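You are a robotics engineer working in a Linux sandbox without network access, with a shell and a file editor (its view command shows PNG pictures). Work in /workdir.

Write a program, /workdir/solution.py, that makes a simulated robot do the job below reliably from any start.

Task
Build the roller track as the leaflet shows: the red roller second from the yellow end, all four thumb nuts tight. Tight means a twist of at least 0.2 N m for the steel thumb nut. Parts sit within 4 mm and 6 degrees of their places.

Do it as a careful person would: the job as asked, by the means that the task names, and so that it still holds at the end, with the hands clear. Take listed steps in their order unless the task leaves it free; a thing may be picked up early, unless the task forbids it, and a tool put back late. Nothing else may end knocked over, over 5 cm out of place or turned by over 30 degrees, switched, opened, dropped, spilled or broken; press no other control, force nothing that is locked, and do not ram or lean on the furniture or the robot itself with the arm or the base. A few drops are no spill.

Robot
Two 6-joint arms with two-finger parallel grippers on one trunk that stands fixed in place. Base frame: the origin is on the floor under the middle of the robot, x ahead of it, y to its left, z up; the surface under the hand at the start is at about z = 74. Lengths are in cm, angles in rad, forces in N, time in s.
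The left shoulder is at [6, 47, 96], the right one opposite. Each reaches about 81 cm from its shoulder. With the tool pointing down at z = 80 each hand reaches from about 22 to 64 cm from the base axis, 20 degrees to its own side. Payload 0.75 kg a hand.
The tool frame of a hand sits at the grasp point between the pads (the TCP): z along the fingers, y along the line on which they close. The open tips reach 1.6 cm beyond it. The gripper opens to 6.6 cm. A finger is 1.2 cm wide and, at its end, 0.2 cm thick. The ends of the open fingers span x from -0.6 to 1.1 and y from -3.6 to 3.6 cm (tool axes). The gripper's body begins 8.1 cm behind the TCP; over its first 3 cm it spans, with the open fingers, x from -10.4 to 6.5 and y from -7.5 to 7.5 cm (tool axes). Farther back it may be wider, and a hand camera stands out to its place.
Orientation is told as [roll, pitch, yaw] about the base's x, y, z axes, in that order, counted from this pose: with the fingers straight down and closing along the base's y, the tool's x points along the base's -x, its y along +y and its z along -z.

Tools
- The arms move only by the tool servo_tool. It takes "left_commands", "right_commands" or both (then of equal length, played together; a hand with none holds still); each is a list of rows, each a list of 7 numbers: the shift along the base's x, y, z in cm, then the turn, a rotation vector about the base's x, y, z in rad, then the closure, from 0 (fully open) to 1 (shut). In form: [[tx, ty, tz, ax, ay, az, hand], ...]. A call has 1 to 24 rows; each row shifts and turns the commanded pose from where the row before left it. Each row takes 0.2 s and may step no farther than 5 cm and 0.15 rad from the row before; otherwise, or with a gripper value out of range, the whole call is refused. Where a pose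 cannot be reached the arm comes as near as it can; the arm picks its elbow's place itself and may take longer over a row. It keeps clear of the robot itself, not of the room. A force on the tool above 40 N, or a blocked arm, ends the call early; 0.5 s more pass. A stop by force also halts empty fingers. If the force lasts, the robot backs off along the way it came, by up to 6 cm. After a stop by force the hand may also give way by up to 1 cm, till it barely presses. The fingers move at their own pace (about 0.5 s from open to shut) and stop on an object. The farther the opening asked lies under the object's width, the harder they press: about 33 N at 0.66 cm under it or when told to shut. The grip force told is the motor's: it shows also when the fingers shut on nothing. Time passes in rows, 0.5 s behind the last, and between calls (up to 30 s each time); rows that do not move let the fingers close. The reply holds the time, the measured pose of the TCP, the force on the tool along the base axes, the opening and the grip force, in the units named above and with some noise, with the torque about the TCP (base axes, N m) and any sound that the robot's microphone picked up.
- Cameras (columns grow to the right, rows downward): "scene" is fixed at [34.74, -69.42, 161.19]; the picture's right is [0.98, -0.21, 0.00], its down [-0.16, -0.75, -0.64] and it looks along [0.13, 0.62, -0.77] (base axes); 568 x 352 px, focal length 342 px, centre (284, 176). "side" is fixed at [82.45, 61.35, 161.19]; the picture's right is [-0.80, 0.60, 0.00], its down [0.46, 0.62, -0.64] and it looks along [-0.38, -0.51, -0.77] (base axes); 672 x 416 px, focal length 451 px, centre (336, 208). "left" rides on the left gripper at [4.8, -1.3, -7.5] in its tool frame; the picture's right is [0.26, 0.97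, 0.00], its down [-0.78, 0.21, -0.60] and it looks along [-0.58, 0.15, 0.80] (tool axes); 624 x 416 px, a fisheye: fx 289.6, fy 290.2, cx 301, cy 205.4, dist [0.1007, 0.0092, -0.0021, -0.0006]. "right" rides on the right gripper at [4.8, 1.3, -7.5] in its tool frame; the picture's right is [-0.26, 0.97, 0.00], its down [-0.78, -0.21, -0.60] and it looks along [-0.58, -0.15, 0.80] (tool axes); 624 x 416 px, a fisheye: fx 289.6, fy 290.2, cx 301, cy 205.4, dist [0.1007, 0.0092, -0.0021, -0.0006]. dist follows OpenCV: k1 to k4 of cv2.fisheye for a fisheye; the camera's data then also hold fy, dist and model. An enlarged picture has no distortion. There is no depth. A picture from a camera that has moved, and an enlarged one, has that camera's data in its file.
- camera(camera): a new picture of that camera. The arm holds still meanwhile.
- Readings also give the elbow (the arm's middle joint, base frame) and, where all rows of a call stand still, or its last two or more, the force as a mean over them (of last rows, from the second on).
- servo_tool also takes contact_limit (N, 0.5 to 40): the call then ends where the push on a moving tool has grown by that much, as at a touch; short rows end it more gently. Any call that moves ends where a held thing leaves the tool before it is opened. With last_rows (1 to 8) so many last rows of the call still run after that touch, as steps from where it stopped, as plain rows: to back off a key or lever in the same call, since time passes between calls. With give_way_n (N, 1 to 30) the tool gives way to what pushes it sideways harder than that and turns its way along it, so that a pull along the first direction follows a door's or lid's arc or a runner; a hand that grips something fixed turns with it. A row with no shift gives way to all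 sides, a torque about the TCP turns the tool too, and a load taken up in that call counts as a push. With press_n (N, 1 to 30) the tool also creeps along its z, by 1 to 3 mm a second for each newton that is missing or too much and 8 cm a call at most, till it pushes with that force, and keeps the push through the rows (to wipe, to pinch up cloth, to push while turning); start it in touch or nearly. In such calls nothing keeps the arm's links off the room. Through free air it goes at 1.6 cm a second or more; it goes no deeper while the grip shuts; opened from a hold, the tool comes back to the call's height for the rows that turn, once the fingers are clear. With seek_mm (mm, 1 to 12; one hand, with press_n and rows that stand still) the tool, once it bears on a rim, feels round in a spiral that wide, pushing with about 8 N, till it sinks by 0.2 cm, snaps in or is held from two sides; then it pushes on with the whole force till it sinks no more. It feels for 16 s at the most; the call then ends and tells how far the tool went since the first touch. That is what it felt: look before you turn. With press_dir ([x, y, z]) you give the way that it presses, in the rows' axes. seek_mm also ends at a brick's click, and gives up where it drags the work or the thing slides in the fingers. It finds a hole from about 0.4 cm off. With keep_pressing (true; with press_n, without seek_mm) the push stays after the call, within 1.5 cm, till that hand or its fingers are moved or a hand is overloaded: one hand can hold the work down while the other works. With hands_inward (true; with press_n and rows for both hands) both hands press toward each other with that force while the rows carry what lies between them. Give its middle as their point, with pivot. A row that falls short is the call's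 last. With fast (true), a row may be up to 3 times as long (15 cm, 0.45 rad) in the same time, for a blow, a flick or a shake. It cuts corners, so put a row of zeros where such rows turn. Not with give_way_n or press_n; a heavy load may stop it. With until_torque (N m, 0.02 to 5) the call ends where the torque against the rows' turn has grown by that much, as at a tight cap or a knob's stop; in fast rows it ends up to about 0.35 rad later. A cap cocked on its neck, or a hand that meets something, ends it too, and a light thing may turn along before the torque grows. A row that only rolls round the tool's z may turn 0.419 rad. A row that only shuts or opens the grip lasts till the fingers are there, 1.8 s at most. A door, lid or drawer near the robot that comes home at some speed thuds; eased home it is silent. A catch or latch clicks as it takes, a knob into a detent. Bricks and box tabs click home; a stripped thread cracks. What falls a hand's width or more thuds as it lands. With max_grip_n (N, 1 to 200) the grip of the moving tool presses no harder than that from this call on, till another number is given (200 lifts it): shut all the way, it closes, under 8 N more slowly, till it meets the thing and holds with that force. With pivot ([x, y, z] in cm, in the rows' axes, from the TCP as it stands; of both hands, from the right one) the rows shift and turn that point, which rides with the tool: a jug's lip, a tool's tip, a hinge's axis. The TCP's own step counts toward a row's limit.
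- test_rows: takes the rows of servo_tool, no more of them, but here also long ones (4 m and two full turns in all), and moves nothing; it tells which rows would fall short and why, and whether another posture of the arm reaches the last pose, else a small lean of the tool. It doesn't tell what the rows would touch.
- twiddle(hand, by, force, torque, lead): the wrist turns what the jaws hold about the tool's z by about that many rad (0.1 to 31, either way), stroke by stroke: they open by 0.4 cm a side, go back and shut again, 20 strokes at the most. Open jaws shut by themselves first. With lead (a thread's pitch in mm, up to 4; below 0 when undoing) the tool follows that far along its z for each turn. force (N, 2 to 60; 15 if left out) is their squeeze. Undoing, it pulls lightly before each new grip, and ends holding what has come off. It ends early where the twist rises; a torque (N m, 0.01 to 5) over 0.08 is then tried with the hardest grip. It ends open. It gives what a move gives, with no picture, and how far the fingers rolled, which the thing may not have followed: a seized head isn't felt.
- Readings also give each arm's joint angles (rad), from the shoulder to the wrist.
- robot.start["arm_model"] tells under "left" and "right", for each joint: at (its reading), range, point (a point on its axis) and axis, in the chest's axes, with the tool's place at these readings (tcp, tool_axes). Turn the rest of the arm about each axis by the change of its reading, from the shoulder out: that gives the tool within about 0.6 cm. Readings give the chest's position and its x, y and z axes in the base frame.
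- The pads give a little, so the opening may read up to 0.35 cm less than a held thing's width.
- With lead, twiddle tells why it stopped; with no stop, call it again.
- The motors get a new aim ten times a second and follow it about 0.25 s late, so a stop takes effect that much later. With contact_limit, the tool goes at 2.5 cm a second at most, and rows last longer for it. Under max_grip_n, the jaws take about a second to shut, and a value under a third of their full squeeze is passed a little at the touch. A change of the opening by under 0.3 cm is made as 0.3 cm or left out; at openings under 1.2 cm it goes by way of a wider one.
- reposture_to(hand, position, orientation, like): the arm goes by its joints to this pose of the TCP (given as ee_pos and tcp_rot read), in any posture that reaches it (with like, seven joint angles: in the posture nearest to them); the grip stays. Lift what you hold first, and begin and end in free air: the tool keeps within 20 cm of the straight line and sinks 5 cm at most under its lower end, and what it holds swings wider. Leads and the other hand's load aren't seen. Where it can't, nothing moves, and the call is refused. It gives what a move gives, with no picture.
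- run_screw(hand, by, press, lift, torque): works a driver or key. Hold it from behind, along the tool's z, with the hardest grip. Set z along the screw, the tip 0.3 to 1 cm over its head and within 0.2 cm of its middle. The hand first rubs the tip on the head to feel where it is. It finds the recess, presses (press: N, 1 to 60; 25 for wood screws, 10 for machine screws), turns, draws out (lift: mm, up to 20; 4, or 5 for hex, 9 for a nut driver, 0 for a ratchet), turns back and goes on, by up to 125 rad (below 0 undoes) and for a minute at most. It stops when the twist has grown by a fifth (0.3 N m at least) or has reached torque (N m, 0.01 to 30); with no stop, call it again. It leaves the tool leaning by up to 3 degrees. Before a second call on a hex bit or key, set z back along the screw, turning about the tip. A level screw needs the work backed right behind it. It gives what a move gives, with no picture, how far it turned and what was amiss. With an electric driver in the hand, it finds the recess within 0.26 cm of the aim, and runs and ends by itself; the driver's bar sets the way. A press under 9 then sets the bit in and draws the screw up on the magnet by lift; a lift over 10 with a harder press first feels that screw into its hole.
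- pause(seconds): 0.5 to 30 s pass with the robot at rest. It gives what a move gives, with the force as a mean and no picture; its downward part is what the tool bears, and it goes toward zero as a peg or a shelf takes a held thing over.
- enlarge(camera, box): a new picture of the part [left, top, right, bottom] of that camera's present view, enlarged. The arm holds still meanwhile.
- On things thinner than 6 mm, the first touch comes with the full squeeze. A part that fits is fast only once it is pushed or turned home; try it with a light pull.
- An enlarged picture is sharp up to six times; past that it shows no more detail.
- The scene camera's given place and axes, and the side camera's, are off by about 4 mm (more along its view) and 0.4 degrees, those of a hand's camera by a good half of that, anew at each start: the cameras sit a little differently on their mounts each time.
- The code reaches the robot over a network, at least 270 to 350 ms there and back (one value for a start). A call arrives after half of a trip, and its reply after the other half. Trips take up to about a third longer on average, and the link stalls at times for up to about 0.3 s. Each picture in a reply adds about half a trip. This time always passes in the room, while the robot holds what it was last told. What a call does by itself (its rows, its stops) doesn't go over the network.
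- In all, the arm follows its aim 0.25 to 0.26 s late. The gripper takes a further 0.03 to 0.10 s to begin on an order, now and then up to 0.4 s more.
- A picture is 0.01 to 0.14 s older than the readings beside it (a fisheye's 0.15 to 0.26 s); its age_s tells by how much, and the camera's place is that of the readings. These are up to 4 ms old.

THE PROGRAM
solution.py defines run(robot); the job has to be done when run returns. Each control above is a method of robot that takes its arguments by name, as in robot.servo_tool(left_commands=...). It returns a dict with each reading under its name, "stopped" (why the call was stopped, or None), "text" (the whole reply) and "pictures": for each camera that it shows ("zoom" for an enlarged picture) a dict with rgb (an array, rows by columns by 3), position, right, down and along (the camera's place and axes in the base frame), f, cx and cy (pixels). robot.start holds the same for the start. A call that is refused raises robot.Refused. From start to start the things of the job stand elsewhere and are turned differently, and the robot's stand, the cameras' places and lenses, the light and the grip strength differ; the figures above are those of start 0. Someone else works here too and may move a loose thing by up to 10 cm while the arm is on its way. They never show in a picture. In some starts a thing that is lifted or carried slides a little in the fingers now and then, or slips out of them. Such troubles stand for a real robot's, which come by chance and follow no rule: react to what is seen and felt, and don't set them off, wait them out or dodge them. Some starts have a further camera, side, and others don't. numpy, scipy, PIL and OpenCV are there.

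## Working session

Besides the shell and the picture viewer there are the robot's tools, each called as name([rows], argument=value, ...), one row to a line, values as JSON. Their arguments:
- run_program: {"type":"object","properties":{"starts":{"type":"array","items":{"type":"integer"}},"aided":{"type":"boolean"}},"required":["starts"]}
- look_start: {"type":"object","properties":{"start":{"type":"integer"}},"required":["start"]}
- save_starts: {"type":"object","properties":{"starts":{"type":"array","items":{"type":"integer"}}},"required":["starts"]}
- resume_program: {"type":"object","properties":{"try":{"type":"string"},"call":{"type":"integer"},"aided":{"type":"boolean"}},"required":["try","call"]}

Start 0 reads:
time_s: 0.0
left_ee_pos: [27.57, 8.59, 105.81]
left_tcp_rot: [0.015, 0.007, -0.004]
left_wrist_force: [0.7, 0.1, -0.1]
left_ft_torque: [-0.03, -0.02, -0.05]
left_grip_width: 6.6
left_gripper_force: 0.1
left_joint angles: [1.059, 0.3, 0.0, 1.175, 0.0, 1.684, 1.054]
left_elbow: [13.1, 34.3, 122.9]
right_ee_pos: [34.45, -23.5, 101.81]
right_tcp_rot: [-0.007, 0.01, 0.004]
right_wrist_force: [-0.2, -0.2, -0.2]
right_ft_torque: [0.01, 0.0, 0.02]
right_grip_width: 6.6
right_gripper_force: 0.1
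right_joint angles: [0.689, 0.049, 0.0, 1.653, 0.002, 1.452, 0.686]
right_elbow: [11.7, -42.29, 125.69]
chest position: [0.0, 0.02, 96.0]
chest axes: [[1.0, 0.0, 0.0], [0.0, 1.0, 0.0], [0.0, 0.0, 1.0]]
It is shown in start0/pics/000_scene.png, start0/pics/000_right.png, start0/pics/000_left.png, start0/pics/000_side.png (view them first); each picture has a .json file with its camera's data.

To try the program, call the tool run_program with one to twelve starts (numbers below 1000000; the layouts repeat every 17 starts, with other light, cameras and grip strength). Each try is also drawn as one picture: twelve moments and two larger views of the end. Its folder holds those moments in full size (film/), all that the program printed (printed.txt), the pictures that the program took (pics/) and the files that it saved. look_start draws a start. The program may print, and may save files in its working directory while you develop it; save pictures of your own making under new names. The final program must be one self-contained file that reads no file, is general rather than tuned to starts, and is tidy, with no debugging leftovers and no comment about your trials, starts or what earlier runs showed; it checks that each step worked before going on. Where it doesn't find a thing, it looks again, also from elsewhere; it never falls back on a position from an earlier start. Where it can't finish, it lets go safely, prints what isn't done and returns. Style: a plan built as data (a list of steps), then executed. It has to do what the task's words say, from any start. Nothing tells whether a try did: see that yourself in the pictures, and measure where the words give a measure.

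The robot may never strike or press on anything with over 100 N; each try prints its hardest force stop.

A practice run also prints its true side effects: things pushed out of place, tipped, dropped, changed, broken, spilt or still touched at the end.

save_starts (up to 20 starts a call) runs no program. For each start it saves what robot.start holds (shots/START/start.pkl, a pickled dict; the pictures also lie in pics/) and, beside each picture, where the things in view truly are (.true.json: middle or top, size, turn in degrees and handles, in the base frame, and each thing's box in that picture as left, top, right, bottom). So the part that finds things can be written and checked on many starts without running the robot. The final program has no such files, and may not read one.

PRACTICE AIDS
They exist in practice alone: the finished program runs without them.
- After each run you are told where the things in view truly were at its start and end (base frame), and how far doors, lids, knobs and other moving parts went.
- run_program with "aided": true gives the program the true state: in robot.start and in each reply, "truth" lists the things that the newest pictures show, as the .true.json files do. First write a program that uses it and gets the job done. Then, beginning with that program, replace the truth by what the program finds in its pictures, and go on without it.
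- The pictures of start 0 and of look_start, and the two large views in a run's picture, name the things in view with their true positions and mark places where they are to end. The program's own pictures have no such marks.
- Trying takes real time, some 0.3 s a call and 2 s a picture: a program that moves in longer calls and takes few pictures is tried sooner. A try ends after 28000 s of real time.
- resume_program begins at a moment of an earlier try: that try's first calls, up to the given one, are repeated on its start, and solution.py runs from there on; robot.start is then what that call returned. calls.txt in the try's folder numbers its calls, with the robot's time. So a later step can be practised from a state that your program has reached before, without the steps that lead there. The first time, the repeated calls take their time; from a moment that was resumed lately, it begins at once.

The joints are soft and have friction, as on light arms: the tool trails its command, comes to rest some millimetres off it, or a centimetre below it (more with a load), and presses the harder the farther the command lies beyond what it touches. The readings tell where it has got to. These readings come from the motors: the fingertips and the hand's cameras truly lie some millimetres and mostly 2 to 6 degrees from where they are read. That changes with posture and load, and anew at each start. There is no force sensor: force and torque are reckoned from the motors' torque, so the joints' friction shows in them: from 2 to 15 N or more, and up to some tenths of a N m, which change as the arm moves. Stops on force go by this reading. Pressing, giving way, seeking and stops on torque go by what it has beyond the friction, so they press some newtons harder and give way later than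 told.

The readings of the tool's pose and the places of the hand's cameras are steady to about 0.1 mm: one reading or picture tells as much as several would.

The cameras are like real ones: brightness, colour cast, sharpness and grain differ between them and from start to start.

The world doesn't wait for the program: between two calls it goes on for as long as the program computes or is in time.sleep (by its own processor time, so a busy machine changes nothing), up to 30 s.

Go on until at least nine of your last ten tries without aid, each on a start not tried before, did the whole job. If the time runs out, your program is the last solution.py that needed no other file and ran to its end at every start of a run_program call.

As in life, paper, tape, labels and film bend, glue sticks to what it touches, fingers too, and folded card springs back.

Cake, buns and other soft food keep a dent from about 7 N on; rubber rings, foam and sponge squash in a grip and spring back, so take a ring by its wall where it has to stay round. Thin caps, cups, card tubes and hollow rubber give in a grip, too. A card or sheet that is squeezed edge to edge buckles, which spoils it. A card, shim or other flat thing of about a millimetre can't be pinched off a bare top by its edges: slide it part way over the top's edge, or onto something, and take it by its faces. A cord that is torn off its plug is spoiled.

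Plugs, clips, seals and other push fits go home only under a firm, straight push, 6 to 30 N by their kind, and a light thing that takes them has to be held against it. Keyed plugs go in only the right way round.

```bash
cd /workdir; ls -laR . | head -60; cat start0/pics/*.json; nproc; free -g; python3 --version
```

```text
.:
total 16
drwxr-xr-x  4 agent agent 4096 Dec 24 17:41 .
drwxr-xr-x 22 root  root  4096 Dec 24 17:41 ..
drwxr-xr-x  2 agent agent 4096 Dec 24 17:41 pics
drwxr-xr-x  3 agent agent 4096 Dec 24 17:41 start0

./pics:
total 8
drwxr-xr-x 2 agent agent 4096 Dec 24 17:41 .
drwxr-xr-x 4 agent agent 4096 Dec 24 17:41 ..

./start0:
total 12
drwxr-xr-x 3 agent agent 4096 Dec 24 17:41 .
drwxr-xr-x 4 agent agent 4096 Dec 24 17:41 ..
drwxr-xr-x 2 agent agent 4096 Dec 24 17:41 pics

./start0/pics:
total 1416
drwxr-xr-x 2 agent agent   4096 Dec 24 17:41 .
drwxr-xr-x 3 agent agent   4096 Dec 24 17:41 ..
-rw-r--r-- 1 agent agent    272 Jan  1  1970 000_left.json
-rw-r--r-- 1 agent agent 342864 Jan  1  1970 000_left.png
-rw-r--r-- 1 agent agent    274 Jan  1  1970 000_right.json
-rw-r--r-- 1 agent agent 354197 Jan  1  1970 000_right.png
-rw-r--r-- 1 agent agent    195 Jan  1  1970 000_scene.json
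-rw-r--r-- 1 agent agent 318346 Jan  1  1970 000_scene.png
-rw-r--r-- 1 agent agent    196 Jan  1  1970 000_side.json
-rw-r--r-- 1 agent agent 401500 Jan  1  1970 000_side.png
{"position": [22.95, 7.27, 113.29], "right": [-0.2519, 0.9676, 0.0159], "down": [0.7809, 0.1935, 0.5939], "along": [0.5716, 0.1621, -0.8043], "f": 289.6, "cx": 301.0, "cy": 205.4, "fy": 290.2, "dist": [0.1007, 0.0092, -0.0021, -0.0006], "model": "fisheye", "age_s": 0.194}{"position": [29.79, -22.2, 109.38], "right": [0.2523, 0.9676, -0.0093], "down": [0.7821, -0.1982, 0.5908], "along": [0.5698, -0.1563, -0.8067], "f": 289.6, "cx": 301.0, "cy": 205.4, "fy": 290.2, "dist": [0.1007, 0.0092, -0.0021, -0.0006], "model": "fisheye", "age_s": 0.21}{"position": [34.74, -69.42, 161.19], "right": [0.9781, -0.208, 0.0], "down": [-0.1601, -0.753, -0.6383], "along": [0.1328, 0.6243, -0.7698], "f": 341.6, "cx": 284.0, "cy": 176.0, "age_s": 0.039}{"position": [82.45, 61.35, 161.19], "right": [-0.8033, 0.5956, 0.0], "down": [0.4592, 0.6194, -0.6368], "along": [-0.3792, -0.5115, -0.7711], "f": 450.9, "cx": 336.0, "cy": 208.0, "age_s": 0.046}2
               total        used        free      shared  buff/cache   available
Mem:               3           0           3           0           0           3
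Swap:              0           0           0
Python 3.13.15
```

View /workdir/start0/pics/000_scene.png

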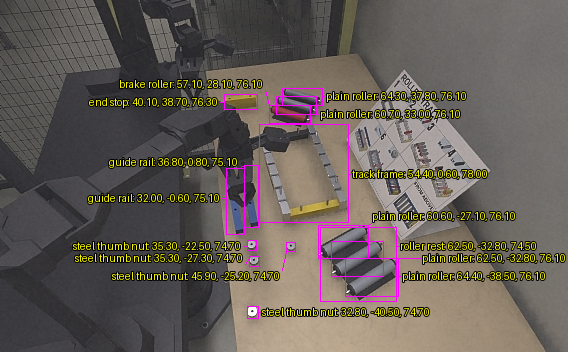

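View /workdir/start0/pics/000_right.png

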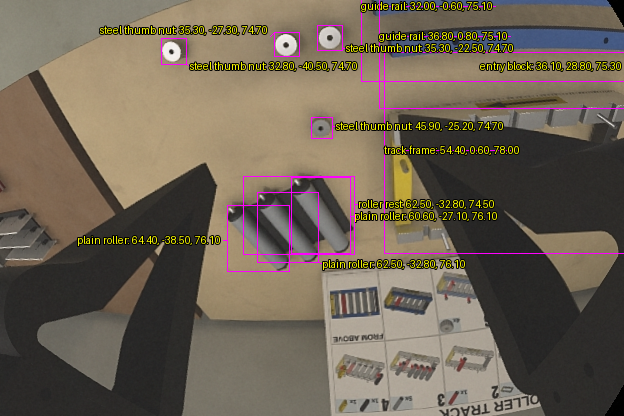

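View /workdir/start0/pics/000_left.png

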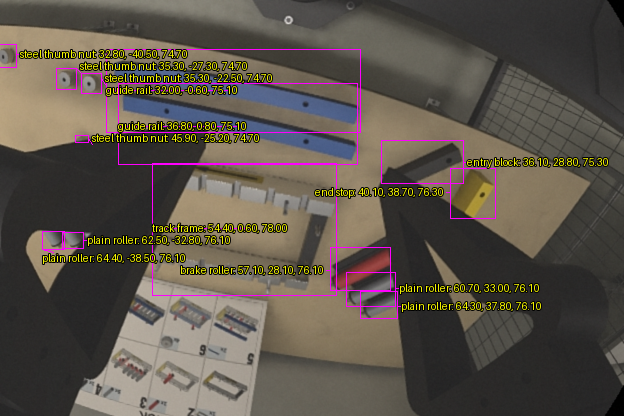

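View /workdir/start0/pics/000_side.png

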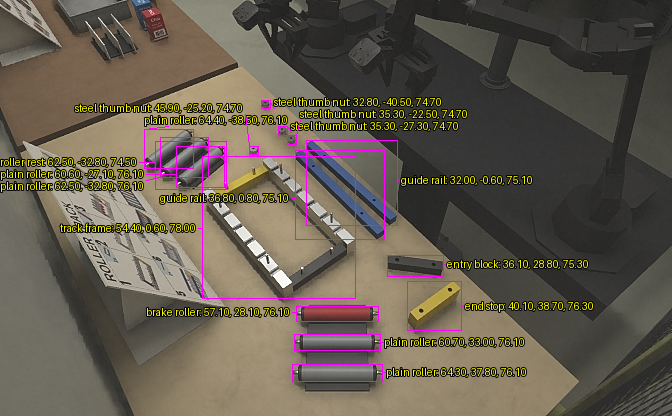

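```bash
cd /workdir; cat > solution.py <<'EOF'
import numpy as np, pickle
from PIL import Image
def run(robot):
    s = robot.start
    print({k:(v if k not in('pictures',) else list(v)) for k,v in s.items()})
    print([m for m in dir(robot) if not m.startswith('_')])
    for name, cam, box in [('a','scene',[345,65,490,240]),('b','scene',[250,115,360,230]),('c','side',[190,150,360,300]),('d','side',[20,140,230,340]),('e','right',[320,255,520,416]),('f','side',[280,245,470,400]),('g','side',[230,90,410,245])]:
        try:
            r = robot.enlarge(camera=cam, box=box)
            p = r['pictures']['zoom']
            print(name, p['rgb'].shape, {k:v for k,v in p.items() if k!='rgb'})
            Image.fromarray(p['rgb']).save('z_%s.png'%name)
        except Exception as e:
            print(name, 'ERR', e)
    print(r['text'])
EOF
```

```text
(no output)
```

run_program(starts=[0], aided=true)

```text
start 0: the program ran to its end; ended at 5 s after 7 calls; force stops 0; side effects: none; picture: runs/001_start0/film.png
truly, at the start (base frame, cm): track frame middle [54.4, 0.6, 78.0], turned -87.0 degrees; plain roller middle [64.3, 37.8, 76.1], turned -127.0 degrees; plain roller middle [60.7, 33.0, 76.1], turned -127.0 degrees; plain roller middle [60.6, -27.1, 76.1], turned -71.0 degrees; plain roller middle [62.5, -32.8, 76.1], turned -71.0 degrees; brake roller middle [57.1, 28.1, 76.1], turned -127.0 degrees; plain roller middle [64.4, -38.5, 76.1], turned -71.0 degrees; guide rail middle [32.0, -0.6, 75.1], turned -88.0 degrees; guide rail middle [36.8, 0.8, 75.1], turned -89.0 degrees; end stop middle [40.1, 38.7, 76.3], turned -91.0 degrees; entry block middle [36.1, 28.8, 75.3], turned -136.0 degrees; steel thumb nut middle [35.3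, -27.3, 74.7], turned 8.0 degrees; steel thumb nut middle [45.9, -25.2, 74.7], turned 80.0 degrees; steel thumb nut middle [35.3, -22.5, 74.7], turned 21.0 degrees; steel thumb nut middle [32.8, -40.5, 74.7], turned -155.0 degrees; roller rest middle [62.5, -32.8, 74.5], turned -71.0 degrees
truly, at the end (base frame, cm): track frame middle [54.4, 0.6, 78.0], turned -87.0 degrees; plain roller middle [64.3, 37.8, 76.1], turned -127.0 degrees; plain roller middle [60.7, 33.0, 76.1], turned -127.0 degrees; plain roller middle [60.6, -27.1, 76.1], turned -71.0 degrees; plain roller middle [62.5, -32.8, 76.1], turned -71.0 degrees; brake roller middle [57.1, 28.1, 76.1], turned -127.0 degrees; plain roller middle [64.4, -38.5, 76.1], turned -71.0 degrees; guide rail middle [32.0, -0.6, 75.1], turned -88.0 degrees; guide rail middle [36.8, 0.8, 75.1], turned -89.0 degrees; end stop middle [40.1, 38.7, 76.3], turned -91.0 degrees; entry block middle [36.1, 28.8, 75.3], turned -136.0 degrees; steel thumb nut middle [35.3, -27.3, 74.7], turned 8.0 degrees; steel thumb nut middle [45.9, -25.2, 74.7], turned 80.0 degrees; steel thumb nut middle [35.3, -22.5, 74.7], turned 21.0 degrees; steel thumb nut middle [32.8, -40.5, 74.7], turned -155.0 degrees; roller rest middle [62.5, -32.8, 74.5], turned -71.0 degrees
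8522], 'range': [[-3.05433, 3.05433], [-1.81514, 1.22173], [0.0, 0.0], [0.03491, 3.10669], [-3.05433, 3.05433], [-1.8326, 2.19911], [-3.05433, 3.05433]], 'point': [[6.0, -47.0, -4.8], [6.0, -47.0, 0.0], [6.0, -47.0, 0.0], [11.71, -42.29, 29.68], [27.0, -29.66, 27.07], [34.65, -23.35, 25.76], [34.54, -23.42, 15.29]], 'axis': [[0.0, 0.0, 1.0], [-0.6366, 0.7712, 0.0], [0.0, 0.0, 0.0], [-0.6366, 0.7712, 0.0], [0.7646, 0.6311, -0.1304], [-0.6364, 0.7714, 0.0018], [-0.0107, -0.0065, -0.9999]], 'slides': [False, False, False, False, False, False, False], 'tcp': [34.44, -23.48, 5.79], 'tool_axes': [[-0.9999, -0.0037, 0.0099], [-0.0038, 1.0, -0.0065], [-0.0099, -0.0065, -0.9999]]}}}
['Refused', 'start']
a (352, 568, 3) {'position': array([ 34.74, -69.42, 161.19]), 'right': array([ 0.9781, -0.208 ,  0.    ]), 'down': array([-0.1601, -0.753 , -0.6383]), 'along': array([ 0.1328,  0.6243, -0.7698]), 'f': 687.0, 'cx': 15.5, 'cy': 223.3, 'age_s': 0.04}
b (352, 568, 3) {'position': array([ 34.74, -69.42, 161.19]), 'right': array([ 0.9781, -0.208 ,  0.    ]), 'down': array([-0.1601, -0.753 , -0.6383]), 'along': array([ 0.1328,  0.6243, -0.7698]), 'f': 1045.5, 'cx': 219.7, 'cy': 186.7, 'age_s': 0.024}
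c (416, 672, 3) {'position': array([ 82.45,  61.35, 161.19]), 'right': array([-0.8033,  0.5956,  0.    ]), 'down': array([ 0.4592,  0.6194, -0.6368]), 'along': array([-0.3792, -0.5115, -0.7711]), 'f': 1250.6, 'cx': 505.2, 'cy': 160.9, 'age_s': 0.04}
d (416, 672, 3) {'position': array([ 82.45,  61.35, 161.19]), 'right': array([-0.8033,  0.5956,  0.    ]), 'down': array([ 0.4592,  0.6194, -0.6368]), 'along': array([-0.3792, -0.5115, -0.7711]), 'f': 938.0, 'cx': 698.9, 'cy': 141.4, 'age_s': 0.017}
e (624, 624, 3) {'position': array([ 29.74, -22.21, 109.4 ]), 'right': array([ 0.2514,  0.9678, -0.0074]), 'down': array([ 0.7835, -0.1991,  0.5887]), 'along': array([ 0.5683, -0.1538, -0.8084]), 'f': 654.5, 'cx': -43.5, 'cy': -64.8, 'age_s': 0.201}
f (416, 672, 3) {'position': array([ 82.45,  61.35, 161.19]), 'right': array([-0.8033,  0.5956,  0.    ]), 'down': array([ 0.4592,  0.6194, -0.6368]), 'along': array([-0.3792, -0.5115, -0.7711]), 'f': 1210.3, 'cx': 231.3, 'cy': -99.3, 'age_s': 0.037}
g (416, 672, 3) {'position': array([ 82.45,  61.35, 161.19]), 'right': array([-0.8033,  0.5956,  0.    ]), 'down': array([ 0.4592,  0.6194, -0.6368]), 'along': array([-0.3792, -0.5115, -0.7711]), 'f': 1210.3, 'cx': 378.9, 'cy': 316.7, 'age_s': 0.04}
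2.68 times; it has an f, cx and cy of its own
```

save_starts(starts=[0,1,2,3,4,5,6,7,8,9,10,11,12,13,14,15,16])

```text
shots/0: start.pkl, pics/000_scene.true.json, pics/000_right.true.json, pics/000_left.true.json, pics/000_side.true.json
shots/1: start.pkl, pics/000_scene.true.json, pics/000_right.true.json, pics/000_left.true.json, pics/000_side.true.json
shots/2: start.pkl, pics/000_scene.true.json, pics/000_right.true.json, pics/000_left.true.json, pics/000_side.true.json
shots/3: start.pkl, pics/000_scene.true.json, pics/000_right.true.json, pics/000_left.true.json, pics/000_side.true.json
shots/4: start.pkl, pics/000_scene.true.json, pics/000_right.true.json, pics/000_left.true.json, pics/000_side.true.json
shots/5: start.pkl, pics/000_scene.true.json, pics/000_right.true.json, pics/000_left.true.json, pics/000_side.true.json
shots/6: start.pkl, pics/000_scene.true.json, pics/000_right.true.json, pics/000_left.true.json, pics/000_side.true.json
shots/7: start.pkl, pics/000_scene.true.json, pics/000_right.true.json, pics/000_left.true.json, pics/000_side.true.json
shots/8: start.pkl, pics/000_scene.true.json, pics/000_right.true.json, pics/000_left.true.json, pics/000_side.true.json
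shots/9: start.pkl, pics/000_scene.true.json, pics/000_right.true.json, pics/000_left.true.json, pics/000_side.true.json
shots/10: start.pkl, pics/000_scene.true.json, pics/000_right.true.json, pics/000_left.true.json, pics/000_side.true.json
shots/11: start.pkl, pics/000_scene.true.json, pics/000_right.true.json, pics/000_left.true.json, pics/000_side.true.json
shots/12: start.pkl, pics/000_scene.true.json, pics/000_right.true.json, pics/000_left.true.json, pics/000_side.true.json
shots/13: start.pkl, pics/000_scene.true.json, pics/000_right.true.json, pics/000_left.true.json, pics/000_side.true.json
shots/14: start.pkl, pics/000_scene.true.json, pics/000_right.true.json, pics/000_left.true.json, pics/000_side.true.json
shots/15: start.pkl, pics/000_scene.true.json, pics/000_right.true.json, pics/000_left.true.json, pics/000_side.true.json
shots/16: start.pkl, pics/000_scene.true.json, pics/000_right.true.json, pics/000_left.true.json, pics/000_side.true.json
```

```bash
cd /workdir; ls -R runs/001_start0; cat runs/001_start0/printed.txt | head -c 9000; echo; cat shots/0/pics/000_side.true.json; ls shots/*/pics | head -40
```

```text
runs/001_start0:
calls.txt
film
film.png
pics
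printed.txt
solution.py
z_a.png
z_b.png
z_c.png
z_d.png
z_e.png
z_f.png
z_g.png

runs/001_start0/film:
00_0s.png
01_0s.png
02_0s.png
03_0s.png
04_0s.png
05_0s.png
06_5s.png
07_5s.png
08_5s.png
09_5s.png
10_5s.png
11_5s.png

runs/001_start0/pics:
000_left.json
000_left.png
000_right.json
000_right.png
000_scene.json
000_scene.png
000_side.json
000_side.png
001_zoom.json
001_zoom.png
002_zoom.json
002_zoom.png
003_zoom.json
003_zoom.png
004_zoom.json
004_zoom.png
005_zoom.json
005_zoom.png
006_zoom.json
006_zoom.png
007_zoom.json
007_zoom.png
{'stopped': None, 'text': 'time_s: 0.0\nleft_ee_pos: [27.57, 8.59, 105.81]\nleft_tcp_rot: [0.015, 0.007, -0.004]\nleft_wrist_force: [0.7, 0.1, -0.1]\nleft_ft_torque: [-0.03, -0.02, -0.05]\nleft_grip_width: 6.6\nleft_gripper_force: 0.1\nleft_joint angles: [1.059, 0.3, 0.0, 1.175, 0.0, 1.684, 1.054]\nleft_elbow: [13.1, 34.3, 122.9]\nright_ee_pos: [34.45, -23.5, 101.81]\nright_tcp_rot: [-0.007, 0.01, 0.004]\nright_wrist_force: [-0.2, -0.2, -0.2]\nright_ft_torque: [0.01, 0.0, 0.02]\nright_grip_width: 6.6\nright_gripper_force: 0.1\nright_joint angles: [0.689, 0.049, 0.0, 1.653, 0.002, 1.452, 0.686]\nright_elbow: [11.7, -42.29, 125.69]\nchest position: [0.0, 0.02, 96.0]\nchest axes: [[1.0, 0.0, 0.0], [0.0, 1.0, 0.0], [0.0, 0.0, 1.0]]', 'time_s': 0.0, 'left_ee_pos': [27.57, 8.59, 105.81], 'left_tcp_rot': [0.015, 0.007, -0.004], 'left_wrist_force': [0.7, 0.1, -0.1], 'left_ft_torque': [-0.03, -0.02, -0.05], 'left_grip_width': 6.6, 'left_gripper_force': 0.1, 'left_joint angles': [1.059, 0.3, 0.0, 1.175, 0.0, 1.684, 1.054], 'left_elbow': [13.1, 34.3, 122.9], 'right_ee_pos': [34.45, -23.5, 101.81], 'right_tcp_rot': [-0.007, 0.01, 0.004], 'right_wrist_force': [-0.2, -0.2, -0.2], 'right_ft_torque': [0.01, 0.0, 0.02], 'right_grip_width': 6.6, 'right_gripper_force':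 0.1, 'right_joint angles': [0.689, 0.049, 0.0, 1.653, 0.002, 1.452, 0.686], 'right_elbow': [11.7, -42.29, 125.69], 'chest position': [0.0, 0.02, 96.0], 'chest axes': [[1.0, 0.0, 0.0], [0.0, 1.0, 0.0], [0.0, 0.0, 1.0]], 'truth': [{'name': 'track frame', 'centre': [54.4, 0.6, 78.0], 'size': [34.0, 19.6, 8.1], 'yaw': -87.0, 'tilt': 0, 'foot_top_z': [74.0, 82.1]}, {'name': 'plain roller', 'centre': [64.3, 37.8, 76.1], 'size': [2.9, 16.8, 2.9], 'yaw': -127.0, 'tilt': 0, 'foot_top_z': [74.6, 77.5]}, {'name': 'plain roller', 'centre': [60.7, 33.0, 76.1], 'size': [2.9, 16.8, 2.9], 'yaw': -127.0, 'tilt': 0, 'foot_top_z': [74.6, 77.5]}, {'name': 'plain roller', 'centre': [60.6, -27.1, 76.1], 'size': [2.9, 16.8, 2.9], 'yaw': -71.0, 'tilt': 0, 'foot_top_z': [74.6, 77.5]}, {'name': 'plain roller', 'centre': [62.5, -32.8, 76.1], 'size': [2.9, 16.8, 2.9], 'yaw': -71.0, 'tilt': 0, 'foot_top_z': [74.6, 77.5]}, {'name': 'brake roller', 'centre': [57.1, 28.1, 76.1], 'size': [2.9, 16.8, 2.9], 'yaw': -127.0, 'tilt': 0, 'foot_top_z': [74.6, 77.5]}, {'name': 'plain roller', 'centre': [64.4, -38.5, 76.1], 'size': [2.9, 16.8, 2.9], 'yaw': -71.0, 'tilt': 0, 'foot_top_z': [74.6, 77.5]}, {'name': 'guide rail', 'centre': [32.0, -0.6, 75.1], 'size': [34.0, 2.2, 2.2], 'yaw': -88.0, 'tilt': 0, 'foot_top_z': [74.0, 76.2]}, {'name': 'guide rail', 'centre': [36.8, 0.8, 75.1], 'size': [34.0, 2.2, 2.2], 'yaw': -89.0, 'tilt': 0, 'foot_top_z': [74.0, 76.2]}, {'name': 'end stop', 'centre': [40.1, 38.7, 76.3], 'size': [2.2, 12.0, 4.6], 'yaw': -91.0, 'tilt': 0, 'foot_top_z': [74.0, 78.6]}, {'name': 'entry block', 'centre': [36.1, 28.8, 75.3], 'size': [2.2, 12.0, 2.6], 'yaw': -136.0, 'tilt': 0, 'foot_top_z': [74.0, 76.6]}, {'name': 'steel thumb nut', 'centre': [35.3, -27.3, 74.7], 'size': [2.5, 2.5, 1.5], 'yaw':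 8.0, 'tilt': 0, 'foot_top_z': [74.0, 75.5]}, {'name': 'steel thumb nut', 'centre': [45.9, -25.2, 74.7], 'size': [2.5, 2.5, 1.5], 'yaw': 80.0, 'tilt': 0, 'foot_top_z': [74.0, 75.5]}, {'name': 'steel thumb nut', 'centre': [35.3, -22.5, 74.7], 'size': [2.5, 2.5, 1.5], 'yaw': 21.0, 'tilt': 0, 'foot_top_z': [74.0, 75.5]}, {'name': 'steel thumb nut', 'centre': [32.8, -40.5, 74.7], 'size': [2.5, 2.5, 1.5], 'yaw': -155.0, 'tilt': 0, 'foot_top_z': [74.0, 75.5]}, {'name': 'roller rest', 'centre': [62.5, -32.8, 74.5], 'size': [17.6, 12.0, 1.1], 'yaw': -71.0, 'tilt': 0, 'foot_top_z': [74.0, 75.1]}], 'pictures': ['scene', 'right', 'left', 'side'], 'arm_model': {'left': {'at': [1.05924, 0.2995, 0.0, 1.17513, 0.0, 1.68459, 1.05418], 'range': [[-3.05433, 3.05433], [-1.81514, 1.22173], [0.0, 0.0], [0.03491, 3.10669], [-3.05433, 3.05433], [-1.8326, 2.19911], [-3.05433, 3.05433]], 'point': [[6.0, 47.0, -4.81], [6.0, 47.0, 0.0], [6.0, 47.0, 0.0], [13.12, 34.32, 26.91], [22.86, 16.96, 28.83], [27.73, 8.28, 29.79], [27.64, 8.44, 19.31]], 'axis': [[0.0, 0.0, -1.0], [0.872, 0.4895, 0.0], [0.0, 0.0, 0.0], [0.872, 0.4895, 0.0], [-0.4872, 0.868, -0.096], [0.872, 0.4895, 0.0001], [0.0086, -0.0154, 0.9998]], 'slides': [False, False, False, False, False, False, False], 'tcp': [27.57, 8.59, 9.82], 'tool_axes': [[-1.0, 0.0042, 0.0079], [0.0043, 0.9999, 0.0154], [-0.0078, 0.0154, -0.9999]]}, 'right': {'at': [0.6901, 0.04852, 0.0, 1.653, 0.00175, 1.45246, 0.68522], 'range': [[-3.05433, 3.05433], [-1.81514, 1.22173], [0.0, 0.0], [0.03491, 3.10669], [-3.05433, 3.05433], [-1.8326, 2.19911], [-3.05433, 3.05433]], 'point': [[6.0, -47.0, -4.8], [6.0, -47.0, 0.0], [6.0, -47.0, 0.0], [11.71, -42.29, 29.68], [27.0, -29.66, 27.07], [34.65, -23.35, 25.76], [34.54, -23.42, 15.29]], 'axis': [[0.0, 0.0, 1.0], [-0.6366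, 0.7712, 0.0], [0.0, 0.0, 0.0], [-0.6366, 0.7712, 0.0], [0.7646, 0.6311, -0.1304], [-0.6364, 0.7714, 0.0018], [-0.0107, -0.0065, -0.9999]], 'slides': [False, False, False, False, False, False, False], 'tcp': [34.44, -23.48, 5.79], 'tool_axes': [[-0.9999, -0.0037, 0.0099], [-0.0038, 1.0, -0.0065], [-0.0099, -0.0065, -0.9999]]}}}
['Refused', 'start']
a (352, 568, 3) {'position': array([ 34.74, -69.42, 161.19]), 'right': array([ 0.9781, -0.208 ,  0.    ]), 'down': array([-0.1601, -0.753 , -0.6383]), 'along': array([ 0.1328,  0.6243, -0.7698]), 'f': 687.0, 'cx': 15.5, 'cy': 223.3, 'age_s': 0.04}
b (352, 568, 3) {'position': array([ 34.74, -69.42, 161.19]), 'right': array([ 0.9781, -0.208 ,  0.    ]), 'down': array([-0.1601, -0.753 , -0.6383]), 'along': array([ 0.1328,  0.6243, -0.7698]), 'f': 1045.5, 'cx': 219.7, 'cy': 186.7, 'age_s': 0.024}
c (416, 672, 3) {'position': array([ 82.45,  61.35, 161.19]), 'right': array([-0.8033,  0.5956,  0.    ]), 'down': array([ 0.4592,  0.6194, -0.6368]), 'along': array([-0.3792, -0.5115, -0.7711]), 'f': 1250.6, 'cx': 505.2, 'cy': 160.9, 'age_s': 0.04}
d (416, 672, 3) {'position': array([ 82.45,  61.35, 161.19]), 'right': array([-0.8033,  0.5956,  0.    ]), 'down': array([ 0.4592,  0.6194, -0.6368]), 'along': array([-0.3792, -0.5115, -0.7711]), 'f': 938.0, 'cx': 698.9, 'cy': 141.4, 'age_s': 0.017}
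e (624, 624, 3) {'position': array([ 29.74, -22.21, 109.4 ]), 'right': array([ 0.2514,  0.9678, -0.0074]), 'down': array([ 0.7835, -0.1991,  0.5887]), 'along': array([ 0.5683, -0.1538, -0.8084]), 'f': 654.5, 'cx': -43.5, 'cy': -64.8, 'age_s': 0.201}
f (416, 672, 3) {'position': array([ 82.45,  61.35, 161.19]), 'right': array([-0.8033,  0.5956,  0.    ]), 'down': array([ 0.4592,  0.6194, -0.6368]), 'along': array([-0.3792, -0.5115, -0.7711]), 'f': 1210.3, 'cx': 231.3, 'cy': -99.3, 'age_s': 0.037}
g (416, 672, 3) {'position': array([ 82.45,  61.35, 161.19]), 'right': array([-0.8033,  0.5956,  0.    ]), 'down': array([ 0.4592,  0.6194, -0.6368]), 'along': array([-0.3792, -0.5115, -0.7711]), 'f': 1210.3, 'cx': 378.9, 'cy': 316.7, 'age_s': 0.04}
2.68 times; it has an f, cx and cy of its own

{"time_s": 0.0, "things": [{"name": "track frame", "centre": [54.4, 0.6, 78.0], "size": [34.0, 19.6, 8.1], "yaw": -87.0, "tilt": 0, "foot_top_z": [74.0, 82.1], "box": [202, 156, 355, 298]}, {"name": "plain roller", "centre": [64.3, 37.8, 76.1], "size": [2.9, 16.8, 2.9], "yaw": -127.0, "tilt": 0, "foot_top_z": [74.6, 77.5], "box": [292, 364, 382, 381]}, {"name": "plain roller", "centre": [60.7, 33.0, 76.1], "size": [2.9, 16.8, 2.9], "yaw": -127.0, "tilt": 0, "foot_top_z": [74.6, 77.5], "box": [294, 334, 380, 350]}, {"name": "plain roller", "centre": [60.6, -27.1, 76.1], "size": [2.9, 16.8, 2.9], "yaw": -71.0, "tilt": 0, "foot_top_z": [74.6, 77.5], "box": [176, 146, 224, 187]}, {"name": "plain roller", "centre": [62.5, -32.8, 76.1], "size": [2.9, 16.8, 2.9], "yaw": -71.0, "tilt": 0, "foot_top_z": [74.6, 77.5], "box": [160, 137, 208, 177]}, {"name": "brake roller", "centre": [57.1, 28.1, 76.1], "size": [2.9, 16.8, 2.9], "yaw": -127.0, "tilt": 0, "foot_top_z": [74.6, 77.5], "box": [296, 306,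 378, 321]}, {"name": "plain roller", "centre": [64.4, -38.5, 76.1], "size": [2.9, 16.8, 2.9], "yaw": -71.0, "tilt": 0, "foot_top_z": [74.6, 77.5], "box": [144, 129, 193, 168]}, {"name": "guide rail", "centre": [32.0, -0.6, 75.1], "size": [34.0, 2.2, 2.2], "yaw": -88.0, "tilt": 0, "foot_top_z": [74.0, 76.2], "box": [306, 140, 397, 225]}, {"name": "guide rail", "centre": [36.8, 0.8, 75.1], "size": [34.0, 2.2, 2.2], "yaw": -89.0, "tilt": 0, "foot_top_z": [74.0, 76.2], "box": [295, 150, 384, 239]}, {"name": "end stop", "centre": [40.1, 38.7, 76.3], "size": [2.2, 12.0, 4.6], "yaw": -91.0, "tilt": 0, "foot_top_z": [74.0, 78.6], "box": [407, 281, 461, 330]}, {"name": "entry block", "centre": [36.1, 28.8, 75.3], "size": [2.2, 12.0, 2.6], "yaw": -136.0, "tilt": 0, "foot_top_z": [74.0, 76.6], "box": [387, 255, 443, 276]}, {"name": "steel thumb nut", "centre": [35.3, -27.3, 74.7], "size": [2.5, 2.5, 1.5], "yaw": 8.0, "tilt": 0, "foot_top_z": [74.0, 75.5], "box": [278, 126, 287, 135]}, {"name": "steel thumb nut", "centre": [45.9, -25.2, 74.7], "size": [2.5, 2.5, 1.5], "yaw": 80.0, "tilt": 0, "foot_top_z": [74.0, 75.5], "box": [249, 146, 258, 154]}, {"name": "steel thumb nut", "centre": [35.3, -22.5, 74.7], "size": [2.5, 2.5, 1.5], "yaw": 21.0, "tilt": 0, "foot_top_z": [74.0, 75.5], "box": [287, 135, 296, 144]}, {"name": "steel thumb nut", "centre": [32.8, -40.5, 74.7], "size": [2.5, 2.5, 1.5], "yaw": -155.0, "tilt": 0, "foot_top_z": [74.0, 75.5], "box": [261, 100, 270, 108]}, {"name": "roller rest", "centre": [62.5, -32.8, 74.5], "size": [17.6, 12.0, 1.1], "yaw": -71.0, "tilt": 0, "foot_top_z": [74.0, 75.1], "box": [155, 141, 226, 189]}]}shots/0/pics:
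000_left.json
000_left.png
000_left.true.json
000_right.json
000_right.png
000_right.true.json
000_scene.json
000_scene.png
000_scene.true.json
000_side.json
000_side.png
000_side.true.json

shots/1/pics:
000_left.json
000_left.png
000_left.true.json
000_right.json
000_right.png
000_right.true.json
000_scene.json
000_scene.png
000_scene.true.json
000_side.json
000_side.png
000_side.true.json

shots/10/pics:
000_left.json
000_left.png
000_left.true.json
000_right.json
000_right.png
000_right.true.json
000_scene.json
000_scene.png
000_scene.true.json
000_side.json
000_side.png
```

View /workdir/runs/001_start0/film.png

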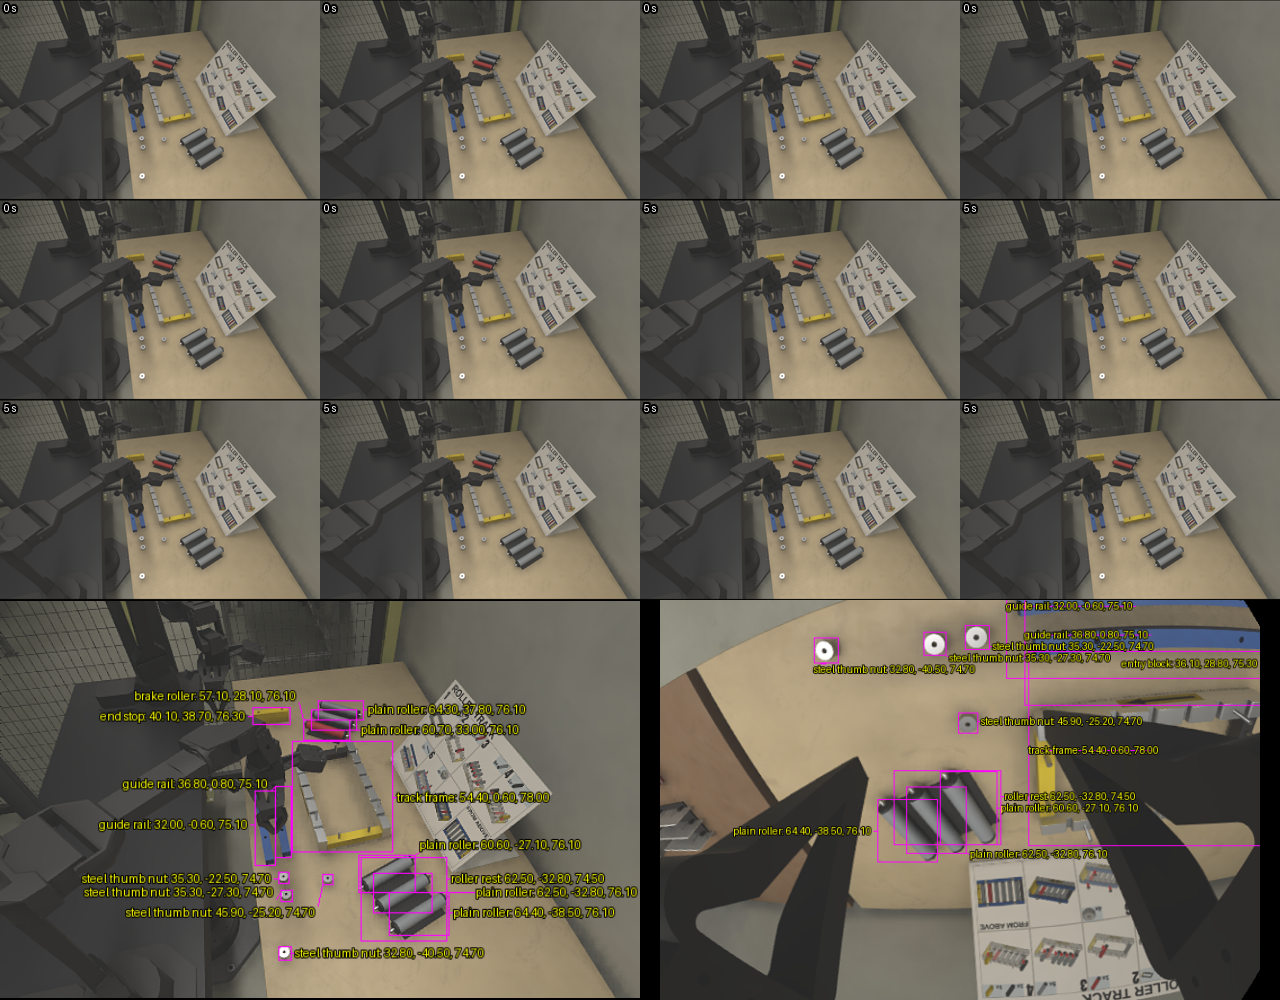

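View /workdir/runs/001_start0/z_e.png

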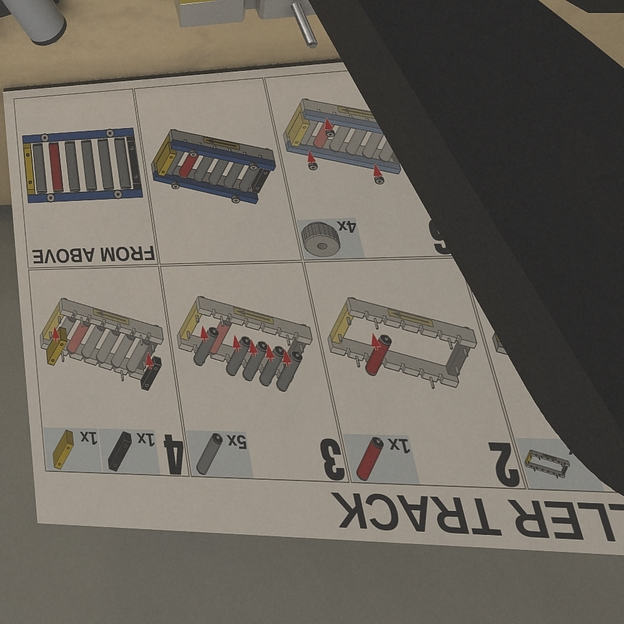

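View /workdir/runs/001_start0/z_c.png

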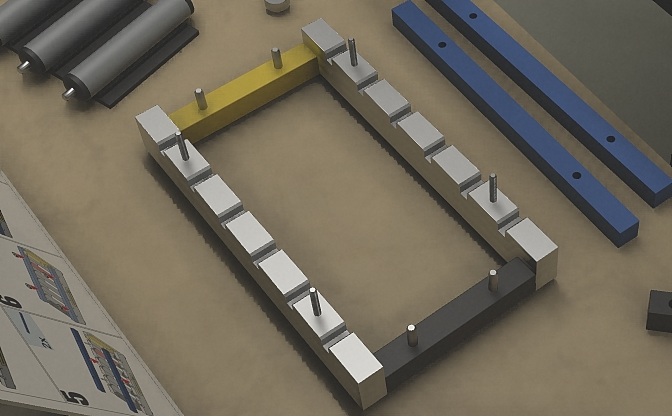

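View /workdir/runs/001_start0/z_f.png

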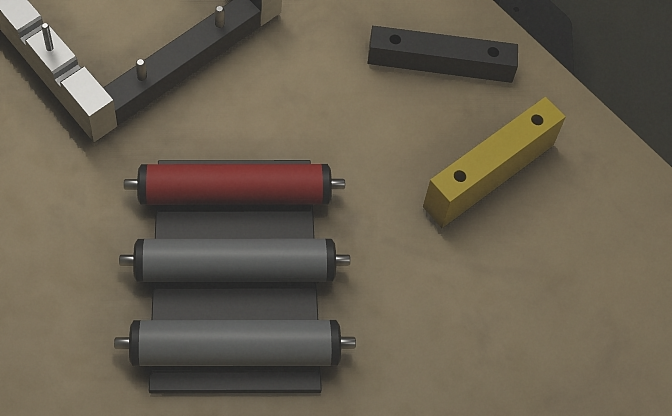

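```bash
cd /workdir; python3 -c "
import json,glob,os
for s in range(17):
    seen={}
    for f in glob.glob(f'shots/{s}/pics/*.true.json'):
        for t in json.load(open(f))['things']:
            seen[(t['name'],tuple(t['centre']))]=t
    print(s, 'side' if os.path.exists(f'shots/{s}/pics/000_side.png') else 'noside')
    d={}
    for (n,c),t in seen.items(): d.setdefault(n,[]).append((c[0],c[1],int(t['yaw'])))
    for n in sorted(d): 
        if n!='plain roller': print('   ',n,d[n], [t['size'] for (m,c),t in seen.items() if m==n][0], [t['foot_top_z'] for (m,c),t in seen.items() if m==n][0])
" | head -80
```

```text
0 side
    brake roller [(57.1, 28.1, -127)] [2.9, 16.8, 2.9] [74.6, 77.5]
    end stop [(40.1, 38.7, -91)] [2.2, 12.0, 4.6] [74.0, 78.6]
    entry block [(36.1, 28.8, -136)] [2.2, 12.0, 2.6] [74.0, 76.6]
    guide rail [(32.0, -0.6, -88), (36.8, 0.8, -89)] [34.0, 2.2, 2.2] [74.0, 76.2]
    roller rest [(62.5, -32.8, -71)] [17.6, 12.0, 1.1] [74.0, 75.1]
    steel thumb nut [(35.3, -27.3, 8), (45.9, -25.2, 80), (35.3, -22.5, 21), (32.8, -40.5, -155)] [2.5, 2.5, 1.5] [74.0, 75.5]
    track frame [(54.4, 0.6, -87)] [34.0, 19.6, 8.1] [74.0, 82.1]
1 side
    brake roller [(57.9, 21.9, -93)] [2.9, 16.8, 2.9] [74.6, 77.5]
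    end stop [(36.2, 17.2, 87)] [2.2, 12.0, 4.6] [74.0, 78.6]
    entry block [(37.0, 28.5, -39)] [2.2, 12.0, 2.6] [74.0, 76.6]
    guide rail [(34.8, -6.0, 94), (40.0, -4.0, -90)] [34.0, 2.2, 2.2] [74.0, 76.2]
    roller rest [(51.8, -35.6, -83)] [17.6, 12.0, 1.1] [74.0, 75.1]
    steel thumb nut [(39.1, -32.6, -38), (39.8, -40.0, -12), (45.6, -19.0, -77), (55.6, -53.3, 140)] [2.5, 2.5, 1.5] [74.0, 75.5]
    track frame [(59.6, -2.6, -86)] [34.0, 19.6, 8.1] [74.0, 82.1]
2 side
    brake roller [(52.8, 35.9, -88)] [2.9, 16.8, 2.9] [74.6, 77.5]
    end stop [(37.9, 39.8, 144)] [2.2, 12.0, 4.6] [74.0, 78.6]
    entry block [(29.5, 43.7, 6)] [2.2, 12.0, 2.6] [74.0, 76.6]
    guide rail [(31.1, 13.2, -89), (35.0, 11.0, -90)] [34.0, 2.2, 2.2] [74.0, 76.2]
    roller rest [(51.8, -20.9, -83)] [17.6, 12.0, 1.1] [74.0, 75.1]
    steel thumb nut [(26.6, 1.2, -9), (51.0, -34.0, 86), (38.4, -14.6, 21), (38.9, -19.8, -31)] [2.5, 2.5, 1.5] [74.0, 75.5]
    track frame [(49.4, 11.1, -94)] [34.0, 19.6, 8.1] [74.0, 82.1]
3 side
    brake roller [(49.1, 24.8, -91)] [2.9, 16.8, 2.9] [74.6, 77.5]
    end stop [(36.0, 27.5, -8)] [2.2, 12.0, 4.6] [74.0, 78.6]
    entry block [(28.8, 33.5, 15)] [2.2, 12.0, 2.6] [74.0, 76.6]
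    guide rail [(27.5, 1.9, -91), (34.4, 2.6, -86)] [34.0, 2.2, 2.2] [74.0, 76.2]
    roller rest [(49.2, 30.8, -91)] [17.6, 12.0, 1.1] [74.0, 75.1]
    steel thumb nut [(38.3, -27.4, 64), (31.0, -37.4, -32), (32.2, -21.1, 178), (53.3, -43.8, -54)] [2.5, 2.5, 1.5] [74.0, 75.5]
    track frame [(52.4, 2.9, 87)] [34.0, 19.6, 8.1] [74.0, 82.1]
4 side
    brake roller [(55.0, 34.4, -87)] [2.9, 16.8, 2.9] [74.6, 77.5]
    end stop [(40.2, 38.5, 180)] [2.2, 12.0, 4.6] [74.0, 78.6]
    entry block [(59.3, 60.4, 135)] [2.2, 12.0, 2.6] [74.0, 76.6]
    guide rail [(33.4, 20.4, -97), (40.4, 3.0, -90)] [34.0, 2.2, 2.2] [74.0, 76.2]
    roller rest [(63.4, -22.9, -95)] [17.6, 12.0, 1.1] [74.0, 75.1]
    steel thumb nut [(33.1, -0.2, -22), (40.1, -18.4, -18), (34.9, -18.4, -112), (35.3, -23.8, 136)] [2.5, 2.5, 1.5] [74.0, 75.5]
    track frame [(53.7, 11.3, -88)] [34.0, 19.6, 8.1] [74.0, 82.1]
5 side
    brake roller [(57.0, 16.6, -87)] [2.9, 16.8, 2.9] [74.6, 77.5]
    end stop [(41.5, 21.5, -164)] [2.2, 12.0, 4.6] [74.0, 78.6]
    entry block [(31.9, 25.2, 9)] [2.2, 12.0, 2.6] [74.0, 76.6]
    guide rail [(33.8, -1.5, 88), (39.2, -4.5, -90)] [34.0, 2.2, 2.2] [74.0, 76.2]
    roller rest [(57.5, -35.0, -109)] [17.6, 12.0, 1.1] [74.0, 75.1]
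    steel thumb nut [(32.2, -22.1, 10), (31.8, -35.7, -140), (38.5, -24.7, 175), (37.5, -33.2, -66)] [2.5, 2.5, 1.5] [74.0, 75.5]
    track frame [(53.3, -5.5, -89)] [34.0, 19.6, 8.1] [74.0, 82.1]
6 side
    brake roller [(55.5, 20.0, -90)] [2.9, 16.8, 2.9] [74.6, 77.5]
    end stop [(43.9, 23.6, 2)] [2.2, 12.0, 4.6] [74.0, 78.6]
    entry block [(36.7, 26.6, 148)] [2.2, 12.0, 2.6] [74.0, 76.6]
    guide rail [(31.6, -0.1, -91), (39.6, -9.9, -88)] [34.0, 2.2, 2.2] [74.0, 76.2]
    roller rest [(64.1, -33.6, -81)] [17.6, 12.0, 1.1] [74.0, 75.1]
    steel thumb nut [(38.6, -34.8, -8), (41.5, -30.5, -179), (33.1, -27.2, -151), (49.8, -45.1, 17)] [2.5, 2.5, 1.5] [74.0, 75.5]
    track frame [(55.1, -3.3, -81)] [34.0, 19.6, 8.1] [74.0, 82.1]
7 side
    brake roller [(49.9, 34.7, -84)] [2.9, 16.8, 2.9] [74.6, 77.5]
    end stop [(37.7, 37.5, -4)] [2.2, 12.0, 4.6] [74.0, 78.6]
    entry block [(29.5, 36.8, -21)] [2.2, 12.0, 2.6] [74.0, 76.6]
    guide rail [(27.6, 11.1, -90), (37.2, 8.5, -96)] [34.0, 2.2, 2.2] [74.0, 76.2]
    roller rest [(59.0, -22.1, -84)] [17.6, 12.0, 1.1] [74.0, 75.1]
    steel thumb nut [(29.7, -21.6, 176), (36.2, -35.4, 63), (26.9, -12.1, 78), (35.2, -26.1, 59)] [2.5, 2.5, 1.5] [74.0, 75.5]
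    track frame [(54.1, 12.1, -94)] [34.0, 19.6, 8.1] [74.0, 82.1]
8 side
    brake roller [(52.4, 32.7, -95)] [2.9, 16.8, 2.9] [74.6, 77.5]
    end stop [(34.6, 31.5, 94)] [2.2, 12.0, 4.6] [74.0, 78.6]
    entry block [(33.0, 43.2, 159)] [2.2, 12.0, 2.6] [74.0, 76.6]
    guide rail [(29.9, 5.1, -87), (37.3, 6.4, -93)] [34.0, 2.2, 2.2] [74.0, 76.2]
    roller rest [(57.3, -26.0, -91)] [17.6, 12.0, 1.1] [74.0, 75.1]
    steel thumb nut [(45.1, -15.9, 102), (26.9, -19.5, -104), (37.8, -24.8, -34), (42.4, -34.9, -48)] [2.5, 2.5, 1.5] [74.0, 75.5]
    track frame [(53.6, 7.6, -96)] [34.0, 19.6, 8.1] [74.0, 82.1]
9 side
    brake roller [(52.7, 27.1, -69)] [2.9, 16.8, 2.9] [74.6, 77.5]
    end stop [(37.2, 26.2, 7)] [2.2, 12.0, 4.6] [74.0, 78.6]
    entry block [(31.0, 34.2, 10)] [2.2, 12.0, 2.6] [74.0, 76.6]
    guide rail [(30.2, 0.4, -94), (36.6, -0.7, -85)] [34.0, 2.2, 2.2] [74.0, 76.2]
    roller rest [(57.8, -30.4, -83)] [17.6, 12.0, 1.1] [74.0, 75.1]
    steel thumb nut [(39.6, -28.1, -32), (30.6, -38.2, 141), (34.5, -24.6, -176), (37.3, -32.8, 90)] [2.5, 2.5, 1.5] [74.0, 75.5]
    track frame [(52.7, -0.7, -94)] [34.0, 19.6, 8.1] [74.0, 82.1]Exception ignored on flushing sys.stdout:
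BrokenPipeError: [Errno 32] Broken pipe
```

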